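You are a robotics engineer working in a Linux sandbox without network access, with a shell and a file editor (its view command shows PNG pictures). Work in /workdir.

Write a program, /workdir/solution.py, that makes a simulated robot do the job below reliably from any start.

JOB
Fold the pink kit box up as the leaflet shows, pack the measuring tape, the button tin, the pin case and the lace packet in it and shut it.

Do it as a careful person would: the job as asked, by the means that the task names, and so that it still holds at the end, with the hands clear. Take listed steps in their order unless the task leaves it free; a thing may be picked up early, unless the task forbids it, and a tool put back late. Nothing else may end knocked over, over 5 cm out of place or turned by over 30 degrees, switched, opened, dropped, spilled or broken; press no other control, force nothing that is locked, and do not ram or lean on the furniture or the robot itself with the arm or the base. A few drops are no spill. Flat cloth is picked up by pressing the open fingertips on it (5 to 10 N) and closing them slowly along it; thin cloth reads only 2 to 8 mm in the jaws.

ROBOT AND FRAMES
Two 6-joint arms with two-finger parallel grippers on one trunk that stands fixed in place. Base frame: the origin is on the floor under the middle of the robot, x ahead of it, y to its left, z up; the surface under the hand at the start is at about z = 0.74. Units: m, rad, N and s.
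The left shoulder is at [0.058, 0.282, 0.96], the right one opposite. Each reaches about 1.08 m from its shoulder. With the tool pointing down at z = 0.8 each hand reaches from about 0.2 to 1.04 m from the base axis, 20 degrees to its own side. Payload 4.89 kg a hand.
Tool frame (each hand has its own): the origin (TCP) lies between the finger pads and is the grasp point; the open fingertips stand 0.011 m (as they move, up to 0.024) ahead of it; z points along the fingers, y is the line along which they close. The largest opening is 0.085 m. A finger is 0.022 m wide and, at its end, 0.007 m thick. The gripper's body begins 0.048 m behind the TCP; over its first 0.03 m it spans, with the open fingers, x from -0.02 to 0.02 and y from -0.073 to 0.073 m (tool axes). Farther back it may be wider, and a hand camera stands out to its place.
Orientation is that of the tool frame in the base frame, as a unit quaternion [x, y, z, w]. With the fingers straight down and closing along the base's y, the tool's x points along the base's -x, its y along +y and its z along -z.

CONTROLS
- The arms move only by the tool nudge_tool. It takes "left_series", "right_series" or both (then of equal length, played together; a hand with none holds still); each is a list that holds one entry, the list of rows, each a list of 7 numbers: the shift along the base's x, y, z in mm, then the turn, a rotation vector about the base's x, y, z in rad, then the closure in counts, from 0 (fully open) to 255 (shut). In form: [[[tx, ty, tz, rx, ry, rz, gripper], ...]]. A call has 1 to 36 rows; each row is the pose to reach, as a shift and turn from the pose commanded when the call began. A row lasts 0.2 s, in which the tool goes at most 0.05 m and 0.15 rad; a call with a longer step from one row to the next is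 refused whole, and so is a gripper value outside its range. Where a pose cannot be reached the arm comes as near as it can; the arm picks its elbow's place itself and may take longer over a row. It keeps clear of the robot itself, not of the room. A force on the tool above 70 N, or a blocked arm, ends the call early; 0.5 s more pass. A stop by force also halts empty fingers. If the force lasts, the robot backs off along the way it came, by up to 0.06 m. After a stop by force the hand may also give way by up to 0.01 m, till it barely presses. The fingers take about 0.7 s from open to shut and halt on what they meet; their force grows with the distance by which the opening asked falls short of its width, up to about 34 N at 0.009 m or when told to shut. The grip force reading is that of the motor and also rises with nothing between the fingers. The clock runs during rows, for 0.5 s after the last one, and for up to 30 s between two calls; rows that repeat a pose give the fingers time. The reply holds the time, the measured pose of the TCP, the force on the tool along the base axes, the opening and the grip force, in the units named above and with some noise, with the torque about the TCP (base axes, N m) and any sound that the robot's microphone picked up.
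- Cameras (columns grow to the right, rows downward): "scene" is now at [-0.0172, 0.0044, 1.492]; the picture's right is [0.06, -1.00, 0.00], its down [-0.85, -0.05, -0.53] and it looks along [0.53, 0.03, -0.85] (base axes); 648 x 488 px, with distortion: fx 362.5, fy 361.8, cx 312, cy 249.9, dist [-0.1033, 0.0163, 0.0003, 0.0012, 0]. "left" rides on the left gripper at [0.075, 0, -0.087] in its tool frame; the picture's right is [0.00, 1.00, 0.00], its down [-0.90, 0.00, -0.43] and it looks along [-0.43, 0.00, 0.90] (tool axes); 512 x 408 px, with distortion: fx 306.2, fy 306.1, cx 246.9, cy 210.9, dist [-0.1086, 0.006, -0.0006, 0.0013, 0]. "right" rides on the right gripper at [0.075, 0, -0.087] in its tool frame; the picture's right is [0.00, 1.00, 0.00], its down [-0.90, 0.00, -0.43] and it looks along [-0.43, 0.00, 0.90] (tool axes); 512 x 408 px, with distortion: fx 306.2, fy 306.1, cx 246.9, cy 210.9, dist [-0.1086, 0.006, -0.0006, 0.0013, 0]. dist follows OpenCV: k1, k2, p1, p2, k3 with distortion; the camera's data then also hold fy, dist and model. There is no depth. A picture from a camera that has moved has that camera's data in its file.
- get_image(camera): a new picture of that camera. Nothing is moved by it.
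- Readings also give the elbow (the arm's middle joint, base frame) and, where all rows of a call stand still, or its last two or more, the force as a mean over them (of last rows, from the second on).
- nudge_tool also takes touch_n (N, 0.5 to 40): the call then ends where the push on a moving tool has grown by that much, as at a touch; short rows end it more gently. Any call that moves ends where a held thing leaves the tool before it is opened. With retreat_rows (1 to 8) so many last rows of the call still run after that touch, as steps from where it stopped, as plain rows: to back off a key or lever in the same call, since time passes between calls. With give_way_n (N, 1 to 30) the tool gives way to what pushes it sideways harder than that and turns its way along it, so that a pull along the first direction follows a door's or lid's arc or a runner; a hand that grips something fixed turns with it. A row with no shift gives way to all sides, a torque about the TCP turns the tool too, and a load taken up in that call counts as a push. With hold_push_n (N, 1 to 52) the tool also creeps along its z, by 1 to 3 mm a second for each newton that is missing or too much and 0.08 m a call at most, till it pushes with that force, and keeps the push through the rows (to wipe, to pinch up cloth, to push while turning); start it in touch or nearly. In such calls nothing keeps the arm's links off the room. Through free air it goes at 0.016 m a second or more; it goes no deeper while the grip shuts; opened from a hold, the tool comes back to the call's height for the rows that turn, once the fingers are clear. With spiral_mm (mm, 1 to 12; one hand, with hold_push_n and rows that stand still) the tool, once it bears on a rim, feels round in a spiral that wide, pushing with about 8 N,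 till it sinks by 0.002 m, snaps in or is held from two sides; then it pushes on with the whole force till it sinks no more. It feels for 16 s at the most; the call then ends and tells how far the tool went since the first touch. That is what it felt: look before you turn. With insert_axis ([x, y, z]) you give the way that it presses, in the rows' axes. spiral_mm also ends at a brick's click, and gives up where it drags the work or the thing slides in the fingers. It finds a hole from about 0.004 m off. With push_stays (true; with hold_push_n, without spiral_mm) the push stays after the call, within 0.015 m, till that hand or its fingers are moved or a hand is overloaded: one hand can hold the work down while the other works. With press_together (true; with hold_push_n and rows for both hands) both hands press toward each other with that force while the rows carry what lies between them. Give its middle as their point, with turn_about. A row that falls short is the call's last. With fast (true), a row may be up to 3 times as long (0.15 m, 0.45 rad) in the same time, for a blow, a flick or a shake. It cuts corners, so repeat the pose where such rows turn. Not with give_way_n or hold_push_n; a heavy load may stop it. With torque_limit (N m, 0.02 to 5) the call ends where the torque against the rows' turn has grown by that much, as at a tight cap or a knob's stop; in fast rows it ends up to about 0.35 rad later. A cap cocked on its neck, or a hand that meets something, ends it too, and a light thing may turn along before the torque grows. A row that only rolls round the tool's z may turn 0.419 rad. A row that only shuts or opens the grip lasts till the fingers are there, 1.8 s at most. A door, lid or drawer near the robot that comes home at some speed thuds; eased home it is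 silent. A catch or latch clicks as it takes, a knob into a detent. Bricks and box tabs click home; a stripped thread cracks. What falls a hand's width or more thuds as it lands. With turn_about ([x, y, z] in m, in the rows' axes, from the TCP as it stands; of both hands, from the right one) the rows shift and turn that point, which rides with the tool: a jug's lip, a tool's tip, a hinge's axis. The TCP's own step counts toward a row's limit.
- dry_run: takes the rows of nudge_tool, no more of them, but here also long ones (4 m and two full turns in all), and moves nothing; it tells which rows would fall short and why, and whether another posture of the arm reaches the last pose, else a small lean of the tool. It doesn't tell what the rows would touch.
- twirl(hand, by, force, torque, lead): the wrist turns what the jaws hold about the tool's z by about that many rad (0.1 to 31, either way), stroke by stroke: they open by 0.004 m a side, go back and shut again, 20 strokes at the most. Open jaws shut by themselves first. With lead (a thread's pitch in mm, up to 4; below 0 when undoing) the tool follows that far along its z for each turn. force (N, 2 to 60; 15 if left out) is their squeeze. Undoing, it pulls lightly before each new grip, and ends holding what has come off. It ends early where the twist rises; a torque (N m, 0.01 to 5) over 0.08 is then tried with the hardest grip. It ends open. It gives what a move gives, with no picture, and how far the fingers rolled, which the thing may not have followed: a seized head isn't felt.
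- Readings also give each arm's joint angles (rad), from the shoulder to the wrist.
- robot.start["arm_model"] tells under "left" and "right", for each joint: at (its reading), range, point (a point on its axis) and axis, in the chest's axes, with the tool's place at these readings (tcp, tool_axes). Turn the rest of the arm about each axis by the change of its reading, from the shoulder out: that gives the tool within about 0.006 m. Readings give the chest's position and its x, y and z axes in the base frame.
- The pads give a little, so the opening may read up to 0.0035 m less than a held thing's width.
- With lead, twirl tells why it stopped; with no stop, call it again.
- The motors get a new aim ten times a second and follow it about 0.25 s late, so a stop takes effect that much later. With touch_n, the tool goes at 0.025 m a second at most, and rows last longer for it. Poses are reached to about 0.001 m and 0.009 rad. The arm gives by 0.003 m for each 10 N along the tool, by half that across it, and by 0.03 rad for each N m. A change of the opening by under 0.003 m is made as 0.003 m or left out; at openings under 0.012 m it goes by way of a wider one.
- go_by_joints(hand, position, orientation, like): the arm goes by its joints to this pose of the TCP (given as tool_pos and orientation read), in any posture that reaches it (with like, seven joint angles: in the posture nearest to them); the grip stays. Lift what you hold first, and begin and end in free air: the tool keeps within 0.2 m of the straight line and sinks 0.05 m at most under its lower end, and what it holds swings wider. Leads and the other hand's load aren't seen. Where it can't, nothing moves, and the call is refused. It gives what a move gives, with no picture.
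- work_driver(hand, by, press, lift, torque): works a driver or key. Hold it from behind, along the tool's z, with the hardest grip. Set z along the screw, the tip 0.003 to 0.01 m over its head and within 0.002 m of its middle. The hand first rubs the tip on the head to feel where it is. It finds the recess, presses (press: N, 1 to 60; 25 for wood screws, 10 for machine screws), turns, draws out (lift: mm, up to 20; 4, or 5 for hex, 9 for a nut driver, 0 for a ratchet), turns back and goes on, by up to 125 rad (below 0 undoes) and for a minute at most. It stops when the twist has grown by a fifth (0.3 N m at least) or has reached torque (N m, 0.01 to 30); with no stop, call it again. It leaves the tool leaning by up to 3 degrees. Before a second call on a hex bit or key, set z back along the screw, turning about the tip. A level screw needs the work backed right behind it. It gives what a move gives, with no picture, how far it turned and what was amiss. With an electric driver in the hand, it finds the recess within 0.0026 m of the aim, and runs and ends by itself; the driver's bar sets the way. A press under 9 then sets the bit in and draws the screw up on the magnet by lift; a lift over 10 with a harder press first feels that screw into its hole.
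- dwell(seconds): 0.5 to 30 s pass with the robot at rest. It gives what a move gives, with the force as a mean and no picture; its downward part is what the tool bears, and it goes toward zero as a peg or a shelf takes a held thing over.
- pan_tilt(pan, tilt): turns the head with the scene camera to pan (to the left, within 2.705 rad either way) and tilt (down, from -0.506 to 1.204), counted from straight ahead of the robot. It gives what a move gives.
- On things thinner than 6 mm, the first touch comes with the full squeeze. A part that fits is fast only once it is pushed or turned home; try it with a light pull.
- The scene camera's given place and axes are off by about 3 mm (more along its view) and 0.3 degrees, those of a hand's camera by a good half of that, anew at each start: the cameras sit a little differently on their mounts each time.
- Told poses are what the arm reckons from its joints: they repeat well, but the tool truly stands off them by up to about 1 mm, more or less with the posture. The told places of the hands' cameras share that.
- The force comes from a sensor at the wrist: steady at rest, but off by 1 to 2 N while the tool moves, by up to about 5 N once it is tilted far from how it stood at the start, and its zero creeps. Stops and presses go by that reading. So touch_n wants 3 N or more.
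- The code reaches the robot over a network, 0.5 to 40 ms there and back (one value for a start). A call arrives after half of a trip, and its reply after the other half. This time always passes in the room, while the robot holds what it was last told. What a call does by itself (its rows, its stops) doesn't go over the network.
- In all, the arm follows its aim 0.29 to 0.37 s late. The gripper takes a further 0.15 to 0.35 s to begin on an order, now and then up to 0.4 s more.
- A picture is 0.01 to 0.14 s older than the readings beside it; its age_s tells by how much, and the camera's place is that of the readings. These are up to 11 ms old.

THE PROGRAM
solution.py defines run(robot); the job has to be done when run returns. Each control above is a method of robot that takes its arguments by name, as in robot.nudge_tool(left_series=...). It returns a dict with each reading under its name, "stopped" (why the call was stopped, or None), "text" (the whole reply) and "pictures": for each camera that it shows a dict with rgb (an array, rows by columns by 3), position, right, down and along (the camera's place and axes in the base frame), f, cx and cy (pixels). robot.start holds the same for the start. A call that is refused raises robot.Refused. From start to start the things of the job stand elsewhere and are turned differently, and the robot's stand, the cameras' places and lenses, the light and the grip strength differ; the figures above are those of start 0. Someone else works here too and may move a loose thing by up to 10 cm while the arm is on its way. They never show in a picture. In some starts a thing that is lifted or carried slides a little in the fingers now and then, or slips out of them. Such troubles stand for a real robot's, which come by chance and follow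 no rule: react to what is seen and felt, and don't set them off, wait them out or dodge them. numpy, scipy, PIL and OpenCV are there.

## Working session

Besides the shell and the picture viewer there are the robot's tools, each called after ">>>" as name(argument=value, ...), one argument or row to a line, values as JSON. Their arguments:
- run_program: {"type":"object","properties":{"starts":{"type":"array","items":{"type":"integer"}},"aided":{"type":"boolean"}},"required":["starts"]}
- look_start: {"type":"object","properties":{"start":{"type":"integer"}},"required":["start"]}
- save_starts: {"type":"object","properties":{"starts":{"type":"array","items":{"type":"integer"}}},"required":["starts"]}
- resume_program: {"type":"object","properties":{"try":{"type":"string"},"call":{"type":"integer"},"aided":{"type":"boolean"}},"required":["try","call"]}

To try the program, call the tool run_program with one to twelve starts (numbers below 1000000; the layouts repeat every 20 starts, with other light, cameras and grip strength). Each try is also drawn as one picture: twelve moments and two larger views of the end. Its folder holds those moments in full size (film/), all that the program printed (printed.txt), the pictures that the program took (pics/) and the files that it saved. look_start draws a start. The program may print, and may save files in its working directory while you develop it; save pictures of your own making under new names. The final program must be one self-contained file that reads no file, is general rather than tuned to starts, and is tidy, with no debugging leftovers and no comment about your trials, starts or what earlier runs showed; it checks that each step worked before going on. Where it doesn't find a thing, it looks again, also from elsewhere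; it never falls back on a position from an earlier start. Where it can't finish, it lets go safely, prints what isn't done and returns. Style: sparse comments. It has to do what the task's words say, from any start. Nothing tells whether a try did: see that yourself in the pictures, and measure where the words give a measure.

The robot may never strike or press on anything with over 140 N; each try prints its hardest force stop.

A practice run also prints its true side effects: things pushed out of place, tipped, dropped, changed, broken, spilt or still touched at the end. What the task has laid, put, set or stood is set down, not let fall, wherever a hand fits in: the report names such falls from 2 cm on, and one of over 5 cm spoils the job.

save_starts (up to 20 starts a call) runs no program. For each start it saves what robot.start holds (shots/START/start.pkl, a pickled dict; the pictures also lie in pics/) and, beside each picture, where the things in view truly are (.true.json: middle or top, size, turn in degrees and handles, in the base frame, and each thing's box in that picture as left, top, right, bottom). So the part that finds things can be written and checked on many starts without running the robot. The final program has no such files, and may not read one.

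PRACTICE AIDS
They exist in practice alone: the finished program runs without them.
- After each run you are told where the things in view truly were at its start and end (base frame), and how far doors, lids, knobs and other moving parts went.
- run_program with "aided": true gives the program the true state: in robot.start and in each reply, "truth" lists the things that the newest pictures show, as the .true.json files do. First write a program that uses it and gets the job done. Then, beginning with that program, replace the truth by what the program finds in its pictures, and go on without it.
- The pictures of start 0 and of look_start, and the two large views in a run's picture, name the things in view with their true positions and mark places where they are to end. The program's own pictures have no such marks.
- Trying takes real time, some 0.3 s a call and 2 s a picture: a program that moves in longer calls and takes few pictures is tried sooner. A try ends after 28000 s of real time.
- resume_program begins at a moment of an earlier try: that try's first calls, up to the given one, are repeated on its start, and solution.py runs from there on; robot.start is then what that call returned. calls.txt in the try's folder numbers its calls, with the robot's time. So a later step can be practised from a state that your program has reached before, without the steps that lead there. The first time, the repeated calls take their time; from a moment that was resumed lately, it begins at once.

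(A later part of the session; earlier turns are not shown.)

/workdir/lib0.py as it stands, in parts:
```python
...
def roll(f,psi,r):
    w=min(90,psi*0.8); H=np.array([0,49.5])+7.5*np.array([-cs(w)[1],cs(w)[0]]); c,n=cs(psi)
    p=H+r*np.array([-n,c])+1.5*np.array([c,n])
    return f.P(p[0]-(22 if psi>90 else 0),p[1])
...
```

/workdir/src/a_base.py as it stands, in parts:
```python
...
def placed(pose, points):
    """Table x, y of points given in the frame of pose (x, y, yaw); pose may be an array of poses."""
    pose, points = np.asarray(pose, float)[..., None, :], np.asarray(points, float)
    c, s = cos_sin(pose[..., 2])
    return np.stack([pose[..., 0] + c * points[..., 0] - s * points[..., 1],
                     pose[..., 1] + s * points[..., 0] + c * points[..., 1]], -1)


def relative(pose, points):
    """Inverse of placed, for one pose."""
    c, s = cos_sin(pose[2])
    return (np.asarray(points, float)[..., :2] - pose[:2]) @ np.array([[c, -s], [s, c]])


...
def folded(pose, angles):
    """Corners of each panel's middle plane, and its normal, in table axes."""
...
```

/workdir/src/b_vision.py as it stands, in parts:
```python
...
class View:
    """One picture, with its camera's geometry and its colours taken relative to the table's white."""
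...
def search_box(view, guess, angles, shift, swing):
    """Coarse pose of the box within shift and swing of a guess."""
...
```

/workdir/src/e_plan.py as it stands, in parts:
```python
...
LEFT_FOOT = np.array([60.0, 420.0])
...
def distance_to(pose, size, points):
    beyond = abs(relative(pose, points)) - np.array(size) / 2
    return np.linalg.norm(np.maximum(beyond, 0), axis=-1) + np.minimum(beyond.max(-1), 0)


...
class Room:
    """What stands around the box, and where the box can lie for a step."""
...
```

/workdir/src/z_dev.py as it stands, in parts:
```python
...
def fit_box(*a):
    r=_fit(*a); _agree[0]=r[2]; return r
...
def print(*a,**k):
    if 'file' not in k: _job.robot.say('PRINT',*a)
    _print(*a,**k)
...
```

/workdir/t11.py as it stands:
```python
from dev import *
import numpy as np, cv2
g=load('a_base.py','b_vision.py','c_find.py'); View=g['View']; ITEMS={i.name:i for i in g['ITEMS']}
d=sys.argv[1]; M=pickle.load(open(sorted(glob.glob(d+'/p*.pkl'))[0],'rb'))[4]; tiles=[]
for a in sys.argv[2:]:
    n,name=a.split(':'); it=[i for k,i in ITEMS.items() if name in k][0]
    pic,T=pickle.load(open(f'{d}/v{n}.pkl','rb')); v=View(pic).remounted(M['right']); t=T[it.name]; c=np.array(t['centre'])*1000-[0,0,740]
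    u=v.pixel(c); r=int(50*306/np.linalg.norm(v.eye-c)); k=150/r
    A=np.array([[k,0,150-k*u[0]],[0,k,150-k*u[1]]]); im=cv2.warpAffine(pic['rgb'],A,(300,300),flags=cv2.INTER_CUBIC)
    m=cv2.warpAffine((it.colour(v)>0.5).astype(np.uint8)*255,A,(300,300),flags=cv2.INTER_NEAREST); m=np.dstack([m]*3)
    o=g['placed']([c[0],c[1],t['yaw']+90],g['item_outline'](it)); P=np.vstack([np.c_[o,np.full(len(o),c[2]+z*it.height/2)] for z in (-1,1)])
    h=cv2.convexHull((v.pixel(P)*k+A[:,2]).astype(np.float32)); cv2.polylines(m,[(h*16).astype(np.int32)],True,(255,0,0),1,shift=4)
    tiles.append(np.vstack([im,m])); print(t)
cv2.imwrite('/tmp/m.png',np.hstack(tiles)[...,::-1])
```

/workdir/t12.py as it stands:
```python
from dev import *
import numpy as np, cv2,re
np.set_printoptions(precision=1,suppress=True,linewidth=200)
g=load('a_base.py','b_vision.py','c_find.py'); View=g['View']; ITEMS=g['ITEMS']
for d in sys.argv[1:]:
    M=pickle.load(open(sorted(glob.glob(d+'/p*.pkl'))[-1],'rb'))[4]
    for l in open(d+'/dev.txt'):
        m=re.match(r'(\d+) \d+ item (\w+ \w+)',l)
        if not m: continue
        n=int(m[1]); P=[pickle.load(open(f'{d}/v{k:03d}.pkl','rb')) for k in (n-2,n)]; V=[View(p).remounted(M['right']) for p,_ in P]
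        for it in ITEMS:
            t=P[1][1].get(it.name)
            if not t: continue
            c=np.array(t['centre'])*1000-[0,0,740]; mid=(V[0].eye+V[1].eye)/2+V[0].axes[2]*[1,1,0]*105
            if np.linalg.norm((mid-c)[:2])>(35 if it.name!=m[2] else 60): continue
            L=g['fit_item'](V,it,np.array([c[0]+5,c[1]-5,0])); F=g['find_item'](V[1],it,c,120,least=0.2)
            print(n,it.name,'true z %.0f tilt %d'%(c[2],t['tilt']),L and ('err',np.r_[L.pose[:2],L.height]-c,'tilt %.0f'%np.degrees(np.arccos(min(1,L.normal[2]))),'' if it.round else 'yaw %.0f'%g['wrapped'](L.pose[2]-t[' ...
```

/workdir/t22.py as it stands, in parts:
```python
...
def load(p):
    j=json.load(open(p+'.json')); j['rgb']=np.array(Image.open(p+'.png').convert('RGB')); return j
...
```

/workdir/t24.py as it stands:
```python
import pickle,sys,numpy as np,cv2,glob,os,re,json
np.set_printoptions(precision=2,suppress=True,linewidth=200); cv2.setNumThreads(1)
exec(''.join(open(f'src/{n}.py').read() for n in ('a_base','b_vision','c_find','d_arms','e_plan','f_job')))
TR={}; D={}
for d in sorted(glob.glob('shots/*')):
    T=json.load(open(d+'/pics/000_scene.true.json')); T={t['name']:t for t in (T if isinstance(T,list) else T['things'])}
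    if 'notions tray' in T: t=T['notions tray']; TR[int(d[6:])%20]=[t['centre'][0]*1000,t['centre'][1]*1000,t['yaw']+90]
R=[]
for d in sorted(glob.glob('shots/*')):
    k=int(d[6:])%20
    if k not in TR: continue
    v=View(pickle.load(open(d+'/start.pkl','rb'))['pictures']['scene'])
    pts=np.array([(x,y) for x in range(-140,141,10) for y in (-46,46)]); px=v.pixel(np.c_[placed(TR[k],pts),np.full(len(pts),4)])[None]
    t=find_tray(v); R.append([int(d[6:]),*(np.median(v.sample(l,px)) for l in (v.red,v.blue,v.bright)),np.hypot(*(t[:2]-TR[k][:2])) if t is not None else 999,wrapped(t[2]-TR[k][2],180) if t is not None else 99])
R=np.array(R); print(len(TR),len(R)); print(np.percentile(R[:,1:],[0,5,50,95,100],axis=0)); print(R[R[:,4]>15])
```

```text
The box is folded, packed and shut.

start 113: the program ran to its end; ended at 573 s after 307 calls; force stops 0; side effects: none; picture: runs/076_start113/film.png
truly, at the start (base frame, m): pink kit box middle [0.393, 0.189, 0.741], turned -11.0 degrees; measuring tape middle [0.58, -0.141, 0.752], turned 118.0 degrees; pink kit box inside top [0.393, 0.191, 0.743], turned -11.0 degrees; button tin middle [0.501, -0.149, 0.754], turned 90.0 degrees; pin case middle [0.429, -0.164, 0.753], turned 102.0 degrees; lace packet middle [0.355, -0.173, 0.752], turned 95.0 degrees; box leaflet middle [0.673, 0.167, 0.873], turned -85.0 degrees; folded yellow t-shirt middle [0.562, -0.445, 0.771], turned -89.0 degrees; pink kit box right back ear middle [0.527, 0.27, 0.741], turned to 0.0 degrees (shut 90.0, open 0.0); folded yellow t-shirt middle [0.572, -0.441, 0.75], turned -91.0 degrees; yellow t-shirt middle [0.845, -0.447, 0.78], its own corners (two of the hem, then the upper outer ends) [[0.829, -0.493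, 0.749], [0.833, -0.428, 0.749], [0.828, -0.361, 0.749], [0.886, -0.508, 0.749]], the middle of its top edge [0.838, -0.406, 0.782], 19% lying open; pink kit box right side middle [0.506, 0.167, 0.741], turned to 0.0 degrees (shut 90.0, open 0.0); pink kit box right lid wing middle [0.538, 0.374, 0.741], turned to 0.0 degrees (shut 90.0, open 0.0); finishing basket middle [0.843, -0.445, 0.777], turned -90.0 degrees; notions tray middle [0.466, -0.157, 0.745], turned 98.0 degrees; pink kit box back wall middle [0.414, 0.293, 0.741], turned to -0.0 degrees (shut 90.0, open 0.0)
truly, at the end (base frame, m): pink kit box middle [0.439, 0.089, 0.741], turned 0.0 degrees; pink kit box inside top [0.439, 0.09, 0.743], turned 0.0 degrees; notions tray middle [0.466, -0.157, 0.745], turned 98.0 degrees; pink kit box wall top middle [0.439, 0.01, 0.79], turned to 88.3 degrees (shut 90.0, open 0.0); pink kit box back wall middle [0.438, 0.171, 0.766], turned to 87.4 degrees (shut 90.0, open 0.0); pink kit box front wall middle [0.439, 0.007, 0.766], turned to 89.4 degrees (shut 90.0, open 0.0); pink kit box inner wall middle [0.439, 0.014, 0.766], turned to 90.9 degrees (shut 90.0, open 0.0); pink kit box lid flap middle [0.439, 0.018, 0.768], turned to 86.3 degrees (shut 90.0, open 0.0); pink kit box left back ear middle [0.374, 0.167, 0.766], turned to 89.4 degrees (shut 90.0, open 0.0); pink kit box left front ear middle [0.376, 0.01, 0.766], turned to 89.6 degrees (shut 90.0, open 0.0); box leaflet middle [0.673, 0.167, 0.873], turned -85.0 degrees; folded yellow t-shirt middle [0.562, -0.445, 0.771], turned -89.0 degrees; pink kit box lid middle [0.439, 0.096, 0.788], turned to 93.3 degrees (shut 90.0, open 0.0); folded yellow t-shirt middle [0.572, -0.441, 0.75], turned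 -91.0 degrees; pink kit box right lid wing middle [0.524, 0.093, 0.77], turned to 94.8 degrees (shut 90.0, open 0.0); pink kit box right side middle [0.53, 0.089, 0.766], turned to 89.6 degrees (shut 90.0, open 0.0)
truly, parts that move: pink kit box right back ear turns from 90 (shut) to 0 (open) degrees: 0 at the start, -27.9 to 157.4 on the way, 89.4 at the end; pink kit box right side turns from 90 (shut) to 0 (open) degrees: 0 at the start, 0 to 146.7 on the way, 89.6 at the end; pink kit box right lid wing turns from 90 (shut) to 0 (open) degrees: 0 at the start, 0 to 166 on the way, 94.8 at the end; pink kit box back wall turns from 90 (shut) to 0 (open) degrees: -0 at the start, -0.2 to 90.5 on the way, 87.4 at the end; pink kit box lid flap turns from 90 (shut) to 0 (open) degrees: 0 at the start, 0 to 117.6 on the way, 86.3 at the end; pink kit box lid turns from 90 (shut) to 0 (open) degrees: 0 at the start, -0.2 to 93.3 on the way, 93.3 at the end; pink kit box left lid wing turns from 90 (shut) to 0 (open) degrees: 0 at the start, 0 to 167.6 on the way, 95.5 at the end; pink kit box left back ear turns from 90 (shut) to 0 (open) degrees: 0 at the start, -27.9 to 153.6 on the way, 89.4 at the end
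The box is folded, packed and shut.

start 114: the program ran to its end; ended at 502 s after 258 calls; force stops 0; side effects: none; picture: runs/076_start114/film.png
truly, at the start (base frame, m): pink kit box middle [0.524, 0.149, 0.741], turned -13.0 degrees; measuring tape middle [0.747, -0.152, 0.752], turned 129.0 degrees; pink kit box inside top [0.524, 0.15, 0.743], turned -13.0 degrees; button tin middle [0.671, -0.175, 0.754], turned 101.0 degrees; pin case middle [0.603, -0.204, 0.753], turned 113.0 degrees; lace packet middle [0.532, -0.226, 0.752], turned 106.0 degrees; pink kit box back wall middle [0.547, 0.252, 0.741], turned to -0.0 degrees (shut 90.0, open 0.0); pink kit box left side middle [0.411, 0.174, 0.741], turned to 0.0 degrees (shut 90.0, open 0.0); pink kit box right side middle [0.637, 0.123, 0.741], turned to 0.0 degrees (shut 90.0, open 0.0); pink kit box left back ear middle [0.435, 0.277, 0.741], turned to 0.0 degrees (shut 90.0, open 0.0); pink kit box right back ear middle [0.66, 0.226, 0.741], turned to 0.0 degrees (shut 90.0, open 0.0); pink kit box front wall middle [0.501, 0.046, 0.741], turned to -0.0 degrees (shut 90.0, open 0.0); pink kit box wall top middle [0.494, 0.019, 0.741], turned to -0.0 degrees (shut 90.0, open 0.0); pink kit box lid middle [0.57, 0.35, 0.741], turned to 0.0 degrees (shut 90.0, open 0.0); pink kit box left front ear middle [0.387, 0.07, 0.741], turned to -0.0 degrees (shut 90.0, open 0.0); pink kit box right front ear middle [0.613, 0.018, 0.741], turned to -0.0 degrees (shut 90.0, open 0.0)
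truly, at the end (base frame, m): pink kit box middle [0.526, 0.151, 0.741], turned 0.0 degrees; pink kit box inside top [0.526, 0.153, 0.743], turned 0.0 degrees; notions tray middle [0.638, -0.19, 0.745], turned 109.0 degrees; pink kit box wall top middle [0.526, 0.072, 0.79], turned to 85.5 degrees (shut 90.0, open 0.0); pink kit box back wall middle [0.526, 0.234, 0.766], turned to 87.5 degrees (shut 90.0, open 0.0); pink kit box front wall middle [0.526, 0.069, 0.766], turned to 89.4 degrees (shut 90.0, open 0.0); pink kit box inner wall middle [0.526, 0.076, 0.766], turned to 93.6 degrees (shut 90.0, open 0.0); pink kit box lid flap middle [0.526, 0.081, 0.766], turned to 85.7 degrees (shut 90.0, open 0.0); pink kit box left back ear middle [0.461, 0.23, 0.766], turned to 89.4 degrees (shut 90.0, open 0.0); pink kit box left front ear middle [0.463, 0.073, 0.766], turned to 89.6 degrees (shut 90.0, open 0.0); pink kit box lid middle [0.526, 0.158, 0.787], turned to 94.0 degrees (shut 90.0, open 0.0); thumb nut middle [0.69, 0.667, 0.75], turned -90.0 degrees; pink kit box left lid wing middle [0.441, 0.155, 0.769], turned to 95.2 degrees (shut 90.0, open 0.0); pink kit box right lid wing middle [0.612, 0.155, 0.769], turned to 94.5 degrees (shut 90.0, open 0.0); pink kit box left side middle [0.434, 0.151, 0.766], turned to 89.5 degrees (shut 90.0, open 0.0); pink kit box right side middle [0.618, 0.151, 0.766], turned to 89.5 degrees (shut 90.0, open 0.0)
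truly, parts that move: pink kit box back wall turns from 90 (shut) to 0 (open) degrees: -0 at the start, -0.2 to 90.5 on the way, 87.5 at the end; pink kit box left side turns from 90 (shut) to 0 (open) degrees: 0 at the start, 0 to 148.7 on the way, 89.5 at the end; pink kit box right side turns from 90 (shut) to 0 (open) degrees: 0 at the start, 0 to 146.4 on the way, 89.5 at the end; pink kit box left back ear turns from 90 (shut) to 0 (open) degrees: 0 at the start, -36.4 to 157.4 on the way, 89.4 at the end; pink kit box right back ear turns from 90 (shut) to 0 (open) degrees: 0 at the start, -27.9 to 154.2 on the way, 89.6 at the end; pink kit box front wall turns from 90 (shut) to 0 (open) degrees: -0 at the start, -0 to 90.6 on the way, 89.4 at the end; pink kit box wall top turns from 90 (shut) to 0 (open) degrees: -0 at the start, -0 to 92.6 on the way, 85.5 at the end; pink kit box lid turns from 90 (shut) to 0 (open) degrees: 0 at the start, -0.2 to 94 on the way, 94 at the end
The box is folded, packed and shut.

start 115: the program ran to its end; ended at 498 s after 252 calls; force stops 0; side effects: none; picture: runs/076_start115/film.png
truly, at the start (base frame, m): pink kit box middle [0.516, 0.092, 0.741], turned -26.0 degrees; measuring tape middle [0.442, -0.189, 0.752], turned -68.0 degrees; pink kit box inside top [0.517, 0.094, 0.743], turned -26.0 degrees; button tin middle [0.521, -0.189, 0.754], turned -96.0 degrees; pin case middle [0.595, -0.182, 0.753], turned -84.0 degrees; lace packet middle [0.669, -0.181, 0.752], turned -91.0 degrees; pink kit box back wall middle [0.563, 0.187, 0.741], turned to -0.0 degrees (shut 90.0, open 0.0); pink kit box left back ear middle [0.459, 0.238, 0.741], turned to 0.0 degrees (shut 90.0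, open 0.0); pink kit box lid middle [0.607, 0.277, 0.741], turned to 0.0 degrees (shut 90.0, open 0.0); pink kit box left side middle [0.413, 0.143, 0.741], turned to 0.0 degrees (shut 90.0, open 0.0); pink kit box left lid wing middle [0.514, 0.327, 0.741], turned to 0.0 degrees (shut 90.0, open 0.0); pink kit box right back ear middle [0.666, 0.136, 0.741], turned to 0.0 degrees (shut 90.0, open 0.0); pink kit box right side middle [0.62, 0.041, 0.741], turned to 0.0 degrees (shut 90.0, open 0.0); pink kit box right lid wing middle [0.703, 0.234, 0.741], turned to 0.0 degrees (shut 90.0, open 0.0); notions tray middle [0.557, -0.185, 0.745], turned -88.0 degrees; pink kit box front wall middle [0.47, -0.003, 0.741], turned to -0.0 degrees (shut 90.0, open 0.0)
truly, at the end (base frame, m): pink kit box middle [0.52, 0.111, 0.741], turned 0.0 degrees; pink kit box inside top [0.52, 0.112, 0.743], turned 0.0 degrees; notions tray middle [0.557, -0.185, 0.745], turned -88.0 degrees; pink kit box wall top middle [0.52, 0.032, 0.79], turned to 88.1 degrees (shut 90.0, open 0.0); pink kit box back wall middle [0.52, 0.193, 0.766], turned to 87.5 degrees (shut 90.0, open 0.0); pink kit box front wall middle [0.519, 0.029, 0.766], turned to 89.4 degrees (shut 90.0, open 0.0); pink kit box inner wall middle [0.52, 0.036, 0.766], turned to 91.0 degrees (shut 90.0, open 0.0); pink kit box left back ear middle [0.455, 0.189, 0.766], turned to 89.4 degrees (shut 90.0, open 0.0); pink kit box lid flap middle [0.52, 0.04, 0.767], turned to 85.9 degrees (shut 90.0, open 0.0); pink kit box left front ear middle [0.457, 0.032, 0.766], turned to 89.6 degrees (shut 90.0, open 0.0); pink kit box lid middle [0.52, 0.118, 0.788], turned to 93.8 degrees (shut 90.0, open 0.0); thumb nut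 middle [0.69, 0.617, 0.75], turned -90.0 degrees; pink kit box left lid wing middle [0.434, 0.115, 0.769], turned to 95.2 degrees (shut 90.0, open 0.0); pink kit box right lid wing middle [0.605, 0.115, 0.769], turned to 94.0 degrees (shut 90.0, open 0.0); pink kit box left side middle [0.428, 0.111, 0.766], turned to 89.8 degrees (shut 90.0, open 0.0); pink kit box right side middle [0.611, 0.11, 0.766], turned to 89.7 degrees (shut 90.0, open 0.0)
truly, parts that move: pink kit box back wall turns from 90 (shut) to 0 (open) degrees: -0 at the start, -0.2 to 90.5 on the way, 87.5 at the end; pink kit box left back ear turns from 90 (shut) to 0 (open) degrees: 0 at the start, -38 to 157.6 on the way, 89.4 at the end; pink kit box lid turns from 90 (shut) to 0 (open) degrees: 0 at the start, -0.2 to 93.8 on the way, 93.8 at the end; pink kit box left side turns from 90 (shut) to 0 (open) degrees: 0 at the start, 0 to 149.1 on the way, 89.8 at the end; pink kit box left lid wing turns from 90 (shut) to 0 (open) degrees: 0 at the start, 0 to 166.7 on the way, 95.2 at the end; pink kit box right back ear turns from 90 (shut) to 0 (open) degrees: 0 at the start, -27.9 to 155.5 on the way, 89.4 at the end; pink kit box right side turns from 90 (shut) to 0 (open) degrees: 0 at the start, 0 to 146.2 on the way, 89.7 at the end; pink kit box right lid wing turns from 90 (shut) to 0 (open) degrees: 0 at the start, 0 to 164.3 on the way, 94 at the end
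The box is folded, packed and shut.

start 116: the program ran to its end; ended at 501 s after 254 calls; force stops 0; side effects: none; picture: runs/076_start116/film.png
truly, at the start (base frame, m): pink kit box middle [0.569, 0.108, 0.741], turned 37.0 degrees; measuring tape middle [0.713, -0.171, 0.752], turned 109.0 degrees; pink kit box inside top [0.568, 0.109, 0.743], turned 37.0 degrees; button tin middle [0.634, -0.166, 0.754], turned 81.0 degrees; pin case middle [0.56, -0.169, 0.753], turned 93.0 degrees; lace packet middle [0.486, -0.165, 0.752], turned 86.0 degrees; folded yellow t-shirt middle [0.712, -0.444, 0.771], turned -89.0 degrees; folded yellow t-shirt middle [0.722, -0.44, 0.75], turned -91.0 degrees; pink kit box back wall middle [0.506, 0.192, 0.741], turned to -0.0 degrees (shut 90.0, open 0.0); pink kit box right back ear middle [0.598, 0.262, 0.741], turned to 0.0 degrees (shut 90.0, open 0.0); pink kit box right side middle [0.662, 0.178, 0.741], turned to 0.0 degrees (shut 90.0, open 0.0); pink kit box lid middle [0.445, 0.273, 0.741], turned to 0.0 degrees (shut 90.0, open 0.0); pink kit box right lid wing middle [0.527, 0.339, 0.741], turned to 0.0 degrees (shut 90.0, open 0.0); pink kit box left back ear middle [0.414, 0.122, 0.741], turned to 0.0 degrees (shut 90.0, open 0.0); pink kit box front wall middle [0.633, 0.024, 0.741], turned to -0.0 degrees (shut 90.0, open 0.0); pink kit box left side middle [0.477, 0.038, 0.741], turned to 0.0 degrees (shut 90.0, open 0.0)
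truly, at the end (base frame, m): pink kit box middle [0.576, 0.108, 0.741], turned 0.0 degrees; pink kit box inside top [0.576, 0.109, 0.743], turned 0.0 degrees; notions tray middle [0.598, -0.168, 0.745], turned 89.0 degrees; pink kit box wall top middle [0.576, 0.029, 0.79], turned to 88.3 degrees (shut 90.0, open 0.0); pink kit box back wall middle [0.576, 0.19, 0.766], turned to 87.5 degrees (shut 90.0, open 0.0); pink kit box front wall middle [0.576, 0.026, 0.766], turned to 89.4 degrees (shut 90.0, open 0.0); pink kit box inner wall middle [0.576, 0.033, 0.766], turned to 90.9 degrees (shut 90.0, open 0.0); pink kit box lid flap middle [0.576, 0.038, 0.766], turned to 85.6 degrees (shut 90.0, open 0.0); pink kit box left back ear middle [0.511, 0.186, 0.766], turned to 89.4 degrees (shut 90.0, open 0.0); pink kit box left front ear middle [0.513, 0.029, 0.766], turned to 89.6 degrees (shut 90.0, open 0.0); pink kit box lid middle [0.576, 0.115, 0.787], turned to 94.0 degrees (shut 90.0, open 0.0); folded yellow t-shirt middle [0.712, -0.444, 0.771], turned -89.0 degrees; pink kit box right lid wing middle [0.661, 0.112, 0.769], turned to 94.5 degrees (shut 90.0, open 0.0); pink kit box left lid wing middle [0.49, 0.112, 0.769], turned to 95.3 degrees (shut 90.0, open 0.0); pink kit box right side middle [0.667, 0.108, 0.766], turned to 89.6 degrees (shut 90.0, open 0.0); thumb nut middle [0.69, 0.667, 0.75], turned -90.0 degrees
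truly, parts that move: pink kit box back wall turns from 90 (shut) to 0 (open) degrees: -0 at the start, -0.2 to 90.5 on the way, 87.5 at the end; pink kit box right back ear turns from 90 (shut) to 0 (open) degrees: 0 at the start, -27.9 to 158.6 on the way, 89.4 at the end; pink kit box right side turns from 90 (shut) to 0 (open) degrees: 0 at the start, 0 to 146.5 on the way, 89.6 at the end; pink kit box lid turns from 90 (shut) to 0 (open) degrees: 0 at the start, -0.2 to 94 on the way, 94 at the end; pink kit box right lid wing turns from 90 (shut) to 0 (open) degrees: 0 at the start, 0 to 165.7 on the way, 94.5 at the end; pink kit box left back ear turns from 90 (shut) to 0 (open) degrees: 0 at the start, -30.6 to 153.8 on the way, 89.4 at the end; pink kit box front wall turns from 90 (shut) to 0 (open) degrees: -0 at the start, -0 to 90 on the way, 89.4 at the end; pink kit box left side turns from 90 (shut) to 0 (open) degrees: 0 at the start, 0 to 147.4 on the way, 89.5 at the end
The box is folded, packed and shut.

start 117: the program ran to its end; ended at 511 s after 260 calls; force stops 0; side effects: none; picture: runs/076_start117/film.png
truly, at the start (base frame, m): pink kit box middle [0.395, 0.152, 0.741], turned -15.0 degrees; measuring tape middle [0.343, -0.144, 0.752], turned -67.0 degrees; pink kit box inside top [0.395, 0.153, 0.743], turned -15.0 degrees; button tin middle [0.422, -0.143, 0.754], turned -95.0 degrees; pin case middle [0.495, -0.135, 0.753], turned -83.0 degrees; lace packet middle [0.569, -0.134, 0.752], turned -90.0 degrees; pink kit box right back ear middle [0.534, 0.222, 0.741], turned to 0.0 degrees (shut 90.0, open 0.0); pink kit box right lid wing middle [0.552, 0.325, 0.741], turned to 0.0 degrees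 (shut 90.0, open 0.0); pink kit box back wall middle [0.423, 0.254, 0.741], turned to -0.0 degrees (shut 90.0, open 0.0); pink kit box right side middle [0.506, 0.121, 0.741], turned to 0.0 degrees (shut 90.0, open 0.0); pink kit box lid middle [0.45, 0.35, 0.741], turned to 0.0 degrees (shut 90.0, open 0.0); folded yellow t-shirt middle [0.612, -0.444, 0.771], turned -89.0 degrees; box leaflet middle [0.795, 0.125, 0.873], turned -96.0 degrees; folded yellow t-shirt middle [0.622, -0.44, 0.75], turned -91.0 degrees; pink kit box lid flap middle [0.475, 0.443, 0.741], turned to 0.0 degrees (shut 90.0, open 0.0); pink kit box left lid wing middle [0.349, 0.382, 0.741], turned to 0.0 degrees (shut 90.0, open 0.0)
truly, at the end (base frame, m): pink kit box middle [0.518, 0.16, 0.741], turned -1.0 degrees; pink kit box inside top [0.518, 0.161, 0.743], turned -1.0 degrees; notions tray middle [0.458, -0.139, 0.745], turned -87.0 degrees; pink kit box wall top middle [0.517, 0.081, 0.79], turned to 87.8 degrees (shut 90.0, open 0.0); pink kit box back wall middle [0.519, 0.242, 0.766], turned to 87.5 degrees (shut 90.0, open 0.0); pink kit box front wall middle [0.517, 0.078, 0.766], turned to 89.4 degrees (shut 90.0, open 0.0); pink kit box inner wall middle [0.517, 0.085, 0.766], turned to 91.3 degrees (shut 90.0, open 0.0); pink kit box left back ear middle [0.454, 0.239, 0.766], turned to 89.4 degrees (shut 90.0, open 0.0); pink kit box lid flap middle [0.517, 0.089, 0.766], turned to 85.7 degrees (shut 90.0, open 0.0); pink kit box left front ear middle [0.454, 0.082, 0.766], turned to 89.6 degrees (shut 90.0, open 0.0); thumb nut middle [0.59, 0.667, 0.75], turned -90.0 degrees; crank grip middle [0.648, 0.675, 0.762], turned -90.0 degrees; pink kit box lid middle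 [0.518, 0.167, 0.788], turned to 94.0 degrees (shut 90.0, open 0.0); thumb nut middle [0.557, 0.713, 0.75], turned -90.0 degrees; winding cone middle [0.708, 0.687, 0.786], turned -90.0 degrees; pink kit box left lid wing middle [0.432, 0.165, 0.769], turned to 94.7 degrees (shut 90.0, open 0.0)
truly, parts that move: pink kit box right back ear turns from 90 (shut) to 0 (open) degrees: 0 at the start, -27.9 to 158 on the way, 89.4 at the end; pink kit box right lid wing turns from 90 (shut) to 0 (open) degrees: 0 at the start, 0 to 165.8 on the way, 94.7 at the end; pink kit box back wall turns from 90 (shut) to 0 (open) degrees: -0 at the start, -0.2 to 90.5 on the way, 87.5 at the end; pink kit box right side turns from 90 (shut) to 0 (open) degrees: 0 at the start, 0 to 146.5 on the way, 89.7 at the end; pink kit box lid turns from 90 (shut) to 0 (open) degrees: 0 at the start, -0.2 to 94 on the way, 94 at the end; pink kit box lid flap turns from 90 (shut) to 0 (open) degrees: 0 at the start, 0 to 117.4 on the way, 85.7 at the end; pink kit box left lid wing turns from 90 (shut) to 0 (open) degrees: 0 at the start, 0 to 165.8 on the way, 94.7 at the end; pink kit box left back ear turns from 90 (shut) to 0 (open) degrees: 0 at the start, -34.8 to 154 on the way, 89.4 at the end
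The box is folded, packed and shut.

start 118: the program ran to its end; ended at 508 s after 257 calls; force stops 0; side effects: none; picture: runs/076_start118/film.png
truly, at the start (base frame, m): pink kit box middle [0.475, 0.097, 0.741], turned 3.0 degrees; measuring tape middle [0.682, -0.249, 0.752], turned 112.0 degrees; pink kit box inside top [0.475, 0.099, 0.743], turned 3.0 degrees; button tin middle [0.603, -0.249, 0.754], turned 84.0 degrees; pin case middle [0.529, -0.256, 0.753], turned 96.0 degrees; lace packet middle [0.455, -0.257, 0.752], turned 89.0 degrees; folded yellow t-shirt middle [0.662, -0.494, 0.771], turned -89.0 degrees; pink kit box right side middle [0.591, 0.104, 0.741], turned to 0.0 degrees (shut 90.0, open 0.0); pink kit box right back ear middle [0.584, 0.209, 0.741], turned to 0.0 degrees (shut 90.0, open 0.0); pink kit box back wall middle [0.469, 0.203, 0.741], turned to -0.0 degrees (shut 90.0, open 0.0); folded yellow t-shirt middle [0.672, -0.49, 0.75], turned -91.0 degrees; notions tray middle [0.567, -0.253, 0.745], turned 92.0 degrees; pink kit box right front ear middle [0.597, -0.003, 0.741], turned to -0.0 degrees (shut 90.0, open 0.0); pink kit box front wall middle [0.482, -0.008, 0.741], turned to -0.0 degrees (shut 90.0, open 0.0); pink kit box right lid wing middle [0.568, 0.313, 0.741], turned to 0.0 degrees (shut 90.0, open 0.0); pink kit box lid middle [0.463, 0.303, 0.741], turned to 0.0 degrees (shut 90.0, open 0.0)
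truly, at the end (base frame, m): pink kit box middle [0.491, 0.096, 0.741], turned 0.0 degrees; pink kit box inside top [0.491, 0.098, 0.743], turned 0.0 degrees; notions tray middle [0.567, -0.253, 0.745], turned 92.0 degrees; pink kit box wall top middle [0.491, 0.018, 0.79], turned to 88.4 degrees (shut 90.0, open 0.0); pink kit box back wall middle [0.492, 0.179, 0.766], turned to 87.5 degrees (shut 90.0, open 0.0); pink kit box front wall middle [0.491, 0.014, 0.766], turned to 89.4 degrees (shut 90.0, open 0.0); pink kit box inner wall middle [0.491, 0.021, 0.766], turned to 90.7 degrees (shut 90.0, open 0.0); pink kit box lid flap middle [0.491, 0.026, 0.767], turned to 86.0 degrees (shut 90.0, open 0.0); pink kit box left back ear middle [0.427, 0.175, 0.766], turned to 89.4 degrees (shut 90.0, open 0.0); pink kit box left front ear middle [0.429, 0.018, 0.766], turned to 89.6 degrees (shut 90.0, open 0.0); pink kit box lid middle [0.491, 0.103, 0.788], turned to 93.7 degrees (shut 90.0, open 0.0); thumb nut middle [0.64, 0.617, 0.75], turned -90.0 degrees; pink kit box left lid wing middle [0.406, 0.101, 0.769], turned to 93.9 degrees (shut 90.0, open 0.0); pink kit box right lid wing middle [0.577, 0.1, 0.769], turned to 94.5 degrees (shut 90.0, open 0.0); pink kit box left side middle [0.4, 0.096, 0.766], turned to 89.4 degrees (shut 90.0, open 0.0); pink kit box right side middle [0.583, 0.096, 0.766], turned to 89.6 degrees (shut 90.0, open 0.0)
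truly, parts that move: pink kit box right side turns from 90 (shut) to 0 (open) degrees: 0 at the start, 0 to 146.4 on the way, 89.6 at the end; pink kit box right back ear turns from 90 (shut) to 0 (open) degrees: 0 at the start, -27.9 to 157.5 on the way, 89.4 at the end; pink kit box back wall turns from 90 (shut) to 0 (open) degrees: -0 at the start, -0.2 to 90.5 on the way, 87.5 at the end; pink kit box right front ear turns from 90 (shut) to 0 (open) degrees: -0 at the start, -27.9 to 153.9 on the way, 89.6 at the end; pink kit box front wall turns from 90 (shut) to 0 (open) degrees: -0 at the start, -0 to 90.6 on the way, 89.4 at the end; pink kit box right lid wing turns from 90 (shut) to 0 (open) degrees: 0 at the start, 0 to 165.3 on the way, 94.5 at the end; pink kit box lid turns from 90 (shut) to 0 (open) degrees: 0 at the start, -0.2 to 93.7 on the way, 93.7 at the end; pink kit box lid flap turns from 90 (shut) to 0 (open) degrees: 0 at the start, 0 to 117.4 on the way, 86 at the end
The box is folded, packed and shut.

start 119: the program ran to its end; ended at 545 s after 275 calls; force stops 0; side effects: none; picture: runs/076_start119/film.png
truly, at the start (base frame, m): pink kit box middle [0.395, 0.185, 0.741], turned 17.0 degrees; measuring tape middle [0.426, -0.147, 0.752], turned -67.0 degrees; pink kit box inside top [0.394, 0.187, 0.743], turned 17.0 degrees; button tin middle [0.506, -0.147, 0.754], turned -95.0 degrees; pin case middle [0.579, -0.138, 0.753], turned -83.0 degrees; lace packet middle [0.653, -0.136, 0.752], turned -90.0 degrees; box leaflet middle [0.729, 0.177, 0.873], turned -99.0 degrees; folded yellow t-shirt middle [0.562, -0.394, 0.771], turned -89.0 degrees; folded yellow t-shirt middle [0.572, -0.39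, 0.75], turned -91.0 degrees; yellow t-shirt middle [0.846, -0.397, 0.78], its own corners (two of the hem, then the upper outer ends) [[0.829, -0.443, 0.749], [0.833, -0.377, 0.749], [0.828, -0.311, 0.749], [0.886, -0.457, 0.749]], the middle of its top edge [0.838, -0.356, 0.782], 19% lying open; finishing basket middle [0.843, -0.395, 0.777], turned -90.0 degrees; pink kit box right side middle [0.505, 0.218, 0.741], turned to 0.0 degrees (shut 90.0, open 0.0); notions tray middle [0.541, -0.142, 0.745], turned -87.0 degrees; pink kit box right back ear middle [0.475, 0.319, 0.741], turned to 0.0 degrees (shut 90.0, open 0.0); pink kit box right front ear middle [0.536, 0.116, 0.741], turned to -0.0 degrees (shut 90.0, open 0.0); pink kit box right lid wing middle [0.435, 0.416, 0.741], turned to 0.0 degrees (shut 90.0, open 0.0)
truly, at the end (base frame, m): pink kit box middle [0.369, 0.21, 0.741], turned -29.0 degrees; pink kit box inside top [0.37, 0.212, 0.743], turned -29.0 degrees; notions tray middle [0.541, -0.142, 0.745], turned -87.0 degrees; pink kit box left back ear middle [0.351, 0.31, 0.766], turned to 89.4 degrees (shut 90.0, open 0.0); pink kit box back wall middle [0.41, 0.282, 0.766], turned to 87.5 degrees (shut 90.0, open 0.0); pink kit box wall top middle [0.331, 0.142, 0.79], turned to 88.5 degrees (shut 90.0, open 0.0); thumb nut middle [0.54, 0.717, 0.75], turned -90.0 degrees; pink kit box right side middle [0.449, 0.165, 0.766], turned to 89.5 degrees (shut 90.0, open 0.0); pink kit box right lid wing middle [0.446, 0.172, 0.769], turned to 95.1 degrees (shut 90.0, open 0.0); pink kit box front wall middle [0.329, 0.139, 0.766], turned to 89.4 degrees (shut 90.0, open 0.0); crank grip middle [0.598, 0.725, 0.762], turned -90.0 degrees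; pink kit box inner wall middle [0.332, 0.145, 0.766], turned to 90.6 degrees (shut 90.0, open 0.0); pink kit box lid flap middle [0.335, 0.149, 0.766], turned to 85.9 degrees (shut 90.0, open 0.0); thumb nut middle [0.507, 0.763, 0.75], turned -90.0 degrees; pink kit box lid middle [0.373, 0.216, 0.788], turned to 93.8 degrees (shut 90.0, open 0.0); winding cone middle [0.658, 0.737, 0.786], turned -90.0 degrees
truly, parts that move: pink kit box right side turns from 90 (shut) to 0 (open) degrees: 0 at the start, 0 to 146.7 on the way, 89.5 at the end; pink kit box right back ear turns from 90 (shut) to 0 (open) degrees: 0 at the start, -27.9 to 155.4 on the way, 89.4 at the end; pink kit box right front ear turns from 90 (shut) to 0 (open) degrees: -0 at the start, -27.9 to 151.5 on the way, 89.6 at the end; pink kit box right lid wing turns from 90 (shut) to 0 (open) degrees: 0 at the start, 0 to 166.4 on the way, 95.1 at the end; pink kit box lid flap turns from 90 (shut) to 0 (open) degrees: 0 at the start, 0 to 117.3 on the way, 85.9 at the end; pink kit box lid turns from 90 (shut) to 0 (open) degrees: 0 at the start, -0.2 to 93.8 on the way, 93.8 at the end; pink kit box back wall turns from 90 (shut) to 0 (open) degrees: -0 at the start, -0.2 to 90.5 on the way, 87.5 at the end; pink kit box front wall turns from 90 (shut) to 0 (open) degrees: -0 at the start, -0 to 90.6 on the way, 89.4 at the end
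The box is folded, packed and shut.
```

```bash
cd /workdir && cat > sheet.py <<'EOF'
import sys,glob,cv2,numpy as np
rows=[]
for d in sorted(glob.glob(f'runs/{sys.argv[1]}_start*')):
    L=sorted(glob.glob(d+'/pics/*_left.png'))
    R=sorted(glob.glob(d+'/pics/*_right.png'))[-1]
    after=[p for p in L if p>R]
    a=cv2.imread(after[-3])[20:280,80:400]; b=cv2.imread(L[-1])[20:280,80:400]
    im=np.hstack([a,b]); cv2.putText(im,d[-3:],(5,20),0,0.7,(0,255,0),2); rows.append(cv2.resize(im,None,fx=.8,fy=.8))
while len(rows)%3: rows.append(rows[0]*0)
cv2.imwrite('pics/sheet.png',np.vstack([np.hstack(rows[i:i+3]) for i in range(0,len(rows),3)]))
EOF
python sheet.py 076
```

```text
(no output)
```

View /workdir/pics/sheet.png

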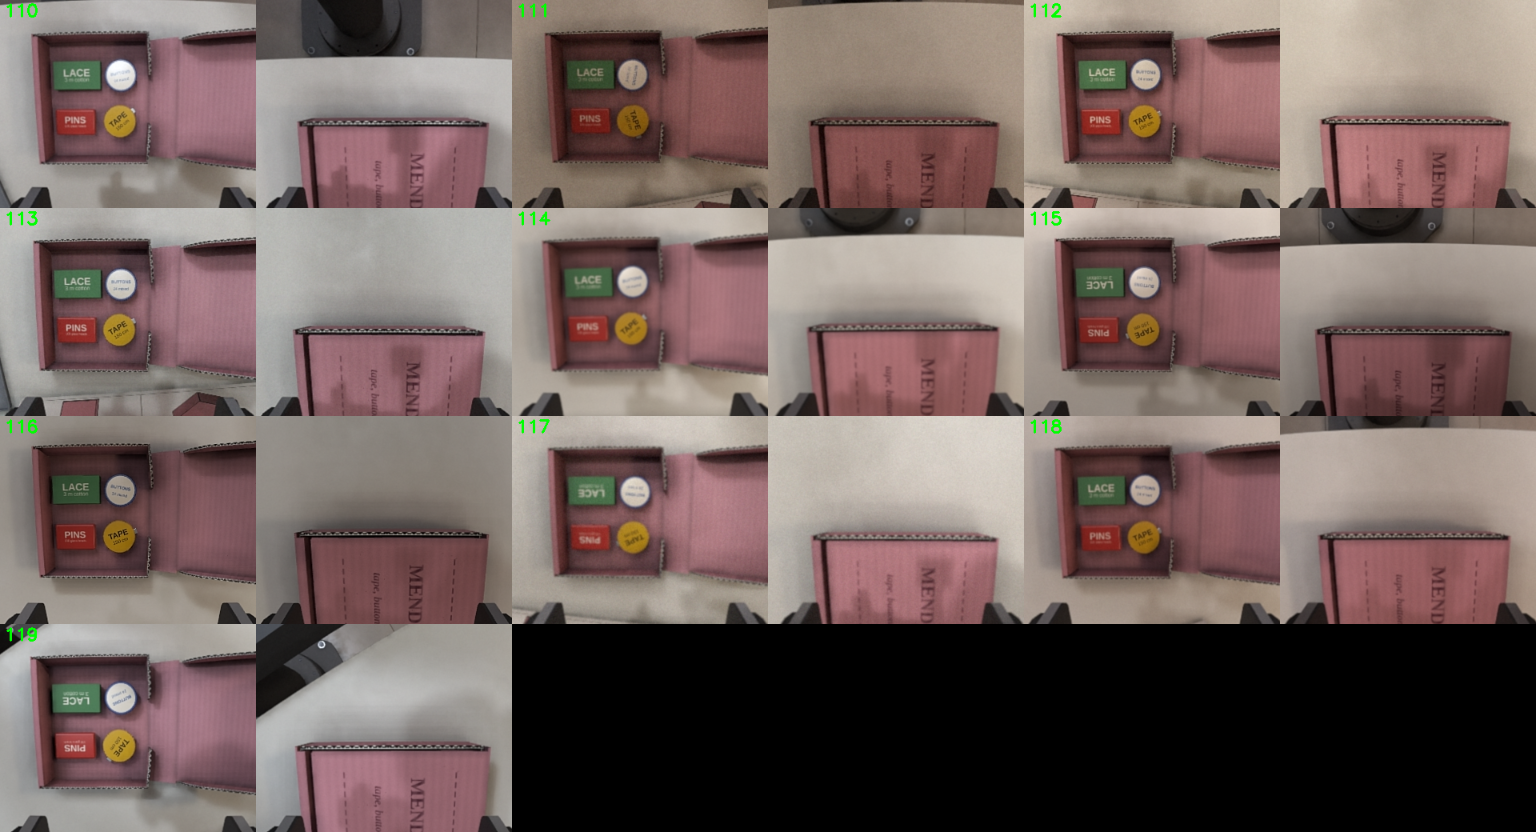

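```bash
cd /workdir && ls *.py | tr '\n' ' '; ls shots/0 shots/0/pics; python - <<'EOF'
import json,glob,numpy as np
for s in range(20):
    T={}
    for f in glob.glob(f'shots/{s}/**/*.true.json',recursive=True):
        j=json.load(open(f))
        for t in (j if isinstance(j,list) else j.get('things',[])): T.setdefault(t['name'],t)
    g=lambda n:(lambda t:[round(t['centre'][0]*1000),round(t['centre'][1]*1000),t.get('yaw')] if t else None)(T.get(n))
    print(s,g('pink kit box'),g('box leaflet'),g('notions tray'),g('folded yellow t-shirt'))
EOF
```

```text
build.py dev.py e.py e71.py e72.py e73.py e74.py e_front.py e_shut.py e_sides.py e_tab.py e_wings.py ed.py exp.py final_073.py final_076.py lay.py lib0.py sheet.py solution.py t1.py t10.py t11.py t12.py t13.py t14.py t15.py t16.py t17.py t18.py t19.py t2.py t20.py t21.py t22.py t23.py t24.py t25.py t3.py t4.py t5.py t6.py t7.py t8.py t9.py tools.py shots/0:
pics
start.pkl

shots/0/pics:
000_left.json
000_left.png
000_left.true.json
000_right.json
000_right.png
000_right.true.json
000_scene.json
000_scene.png
000_scene.true.json
0 [457, 212, 5.0] [796, 115, -98.0] [460, -146, -94.0] [612, -445, -89.0]
1 [393, 154, 17.0] [697, 197, -75.0] [473, -149, -89.0] [612, -445, -89.0]
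2 [421, 128, 0.0] [721, 85, -100.0] [414, -190, 90.0] [562, -494, -89.0]
3 [458, 141, -8.0] [878, 9, -75.0] [495, -184, 97.0] [662, -494, -89.0]
4 [455, 122, 0.0] [699, 117, -91.0] None [562, -495, -89.0]
5 [405, 154, -3.0] [686, 246, -98.0] None [562, -395, -89.0]
6 [525, 62, 21.0] None [550, -264, -88.0] [662, -494, -89.0]
7 [467, 174, -18.0] [758, 194, -100.0] [568, -155, 96.0] None
8 [330, 87, 9.0] [739, 104, -106.0] None [562, -495, -89.0]
9 [481, 84, 13.0] [776, 156, -97.0] None [662, -494, -89.0]
10 [468, 227, 2.0] [740, 207, -86.0] None None
11 [468, 151, 32.0] [779, 222, -80.0] None [662, -444, -89.0]
12 [419, 101, 25.0] [749, 95, -98.0] [447, -243, 95.0] [562, -494, -89.0]
13 [393, 189, -11.0] [673, 167, -85.0] [466, -157, 98.0] [562, -445, -89.0]
14 [524, 149, -13.0] [825, 213, -89.0] [638, -190, 109.0] [712, -444, -89.0]
15 [516, 92, -26.0] None [557, -185, -88.0] [712, -495, -89.0]
16 [569, 108, 37.0] [902, 43, -86.0] [598, -168, 89.0] [712, -444, -89.0]
17 [395, 151, -15.0] [795, 125, -97.0] [458, -139, -87.0] [612, -445, -89.0]
18 [475, 97, 3.0] [833, 72, -70.0] None [662, -495, -89.0]
19 [395, 185, 17.0] [729, 177, -99.0] [541, -142, -87.0] [562, -395, -89.0]
```

```bash
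cd /workdir && ls -la --time-style=full-iso lay.py t23.py t24.py t25.py t13.py t12.py t11.py t10.py; cat lay.py | head -40; grep -l "place_for" t*.py
```

```text
-rw-r--r-- 1 agent agent  487 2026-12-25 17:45:10.184038274 +0000 lay.py
-rw-r--r-- 1 agent agent 1596 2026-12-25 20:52:27.252558876 +0000 t10.py
-rw-r--r-- 1 agent agent 1137 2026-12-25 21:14:29.789228119 +0000 t11.py
-rw-r--r-- 1 agent agent 1182 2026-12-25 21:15:24.357230421 +0000 t12.py
-rw-r--r-- 1 agent agent 1215 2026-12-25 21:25:53.872992692 +0000 t13.py
-rw-r--r-- 1 agent agent 1723 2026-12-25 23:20:46.000006571 +0000 t23.py
-rw-r--r-- 1 agent agent 1160 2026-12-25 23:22:22.809551754 +0000 t24.py
-rw-r--r-- 1 agent agent 1788 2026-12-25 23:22:49.676732972 +0000 t25.py
import json,glob,numpy as np
for s in range(20):
    T={}
    for f in sorted(glob.glob(f'shots/{s}/pics/*.true.json')):
        d=json.load(open(f)); L=d if isinstance(d,list) else d.get('things',d)
        for t in L: T[t['name']]=t
    def f(n):
        t=T.get(n)
        if not t: return '-'
        c=t.get('centre',t.get('top')); return f"({c[0]:.3f},{c[1]:.3f},{c[2]:.3f}) {t.get('yaw')}"
    print(s,'box',f('pink kit box'),'| tray',f('notions tray'),'| leaf',f('box leaflet'))
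t6.py
```

```bash
cd /workdir && cat > t26.py <<'EOF'
import pickle,sys,numpy as np,cv2,json,glob
np.set_printoptions(precision=0,suppress=True,linewidth=200); cv2.setNumThreads(1)
exec(''.join(open(f'src/{n}.py').read() for n in ('a_base','b_vision','c_find','d_arms','e_plan','f_job')))
TS={0:(612,-445),1:(612,-445),2:(562,-495),3:(662,-495),4:(562,-495),5:(562,-395),6:(662,-495),7:(612,-445),8:(562,-495),9:(662,-495),10:(612,-395),11:(662,-445),12:(562,-495),13:(562,-445),14:(712,-445),15:(712,-495),16:(712,-445),17:(612,-445),18:(662,-495),19:(562,-395)}
out=[]
corners=np.vstack([c for c,_ in folded(np.zeros(3),{}).values()])[:,:2]; hull=corners[ConvexHull(corners).vertices]
rim=np.vstack([np.linspace(a,b,20) for a,b in zip(hull,np.roll(hull,1,0))])
for s in range(20):
    for k in [s]+[n for n in range(5000,5079) if n%20==s]:
        v=View(pickle.load(open(f'shots/{k}/start.pkl','rb'))['pictures']['scene'])
        p=fit_box(v,search_box(v,np.array([470.,130,0]),{},280,80),{},{})[0]; A=[f(v) for f in (find_leaflet,find_tray,find_table_edge)]
        if all(a is not None for a in A): break
    t=np.array([*TS[s],0.]); R=Room(*A)
    easel=np.array([*placed(A[0],[(100,0)])[0],A[0][2]]); P=placed(p,rim)
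    print(s,t[:2],p-t,A[0]-t,A[1]-t,A[2]-[t[0],0,0],'gaps %.0f %.0f edge %.0f'%(distance_to(easel,(200,430),P).min(),distance_to(A[1],(320,130),P).min(),relative(A[2],P)[:,0].min()), 'foot %.0f'%np.linalg.norm(P-LEFT_FOOT,axis=1).min())
    out.append((t,p,*A))
pickle.dump(out,open('layouts.pkl','wb'))
EOF
python t26.py
```

```text
0 [ 612. -445.] [-159.  658.    5.] [ 80. 579.  -9.] [-156.  303.   -4.] [-376.    0.    0.] gaps 87 96 edge 67 foot 244
1 [ 612. -445.] [-213.  602.   17.] [ -2. 621.  15.] [-132.  299.    0.] [-368.    0.    0.] gaps 66 38 edge -40 foot 149
2 [ 562. -495.] [-141.  624.   -0.] [ 61. 600. -11.] [-150.  309.    0.] [-366.    0.   -1.] gaps 46 67 edge 83 foot 238
3 [ 662. -495.] [-207.  634.   -8.] [122. 476.  15.] [-170.  309.    8.] [-374.    0.    0.] gaps 125 62 edge 15 foot 300
4 [ 562. -495.] [-107.  615.   -0.] [ 37. 615.  -2.] [-102.  265.  -10.] [-366.    0.   -1.] gaps 2 84 edge 116 foot 270
5 [ 562. -395.] [-154.  550.   -3.] [ 30. 660.  -8.] [-118.  261.   -8.] [-366.    0.    0.] gaps 20 27 edge 69 foot 233
6 [ 662. -495.] [-145.  553.   21.] [ 58. 593. -15.] [-118.  229.    2.] [-378.    0.    0.] gaps 5 60 edge 23 foot 287
7 [ 612. -445.] [-148.  619.  -18.] [ 47. 661. -10.] [-48. 291.   6.] [-372.    0.    0.] gaps 23 70 edge 57 foot 322
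8 [ 562. -495.] [-233.  576.    8.] [ 84. 624. -16.] [-154.  289.   -2.] [-370.    0.    2.] gaps 116 24 edge -19 foot 142
9 [ 662. -495.] [-178.  576.   13.] [ 21. 665.  -8.] [-138.  289.    2.] [-370.    0.    0.] gaps 14 28 edge 13 foot 267
10 [ 612. -395.] [-142.  621.    2.] [ 31. 596.   3.] [-84. 253.  18.] [-372.    0.    0.] gaps 30 104 edge 88 foot 272
11 [ 662. -445.] [-188.  599.   32.] [ 30. 658.   9.] [-210.  235.  -90.] [-370.    0.    0.] gaps 53 4 edge -62 foot 185
12 [ 562. -495.] [-133.  594.   25.] [104. 606.  -8.] [-106.  249.    4.] [-358.    0.   -1.] gaps 53 80 edge -5 foot 178
13 [ 562. -445.] [-176.  632.  -11.] [  5. 605.   5.] [-102.  287.    8.] [-370.    0.    0.] gaps -5 87 edge 36 foot 231
14 [ 712. -445.] [-184.  598.  -13.] [ 24. 667.   1.] [-68. 259.  18.] [-372.    0.    0.] gaps 24 93 edge 29 foot 380
15 [ 712. -495.] [-193.  590.  -26.] [ 39. 655.   1.] [-152.  313.    2.] [-372.    0.    0.] gaps 0 12 edge 4 foot 416
16 [ 712. -445.] [-142.  548.   37.] [ 96. 475.   3.] [-116.  271.    0.] [-388.    0.    1.] gaps 52 14 edge -8 foot 279
17 [ 612. -445.] [-215.  598.  -16.] [ 95. 588.  -7.] [-148.  303.    2.] [-372.    0.    0.] gaps 144 32 edge -6 foot 262
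18 [ 662. -495.] [-185.  591.    3.] [ 81. 533.  19.] [-98. 241.   2.] [-370.    0.    0.] gaps 69 104 edge 42 foot 283
19 [ 562. -395.] [-166.  586.   17.] [ 73. 600. -10.] [-18. 261.   2.] [-366.    0.    0.] gaps 57 67 edge 5 foot 139
```

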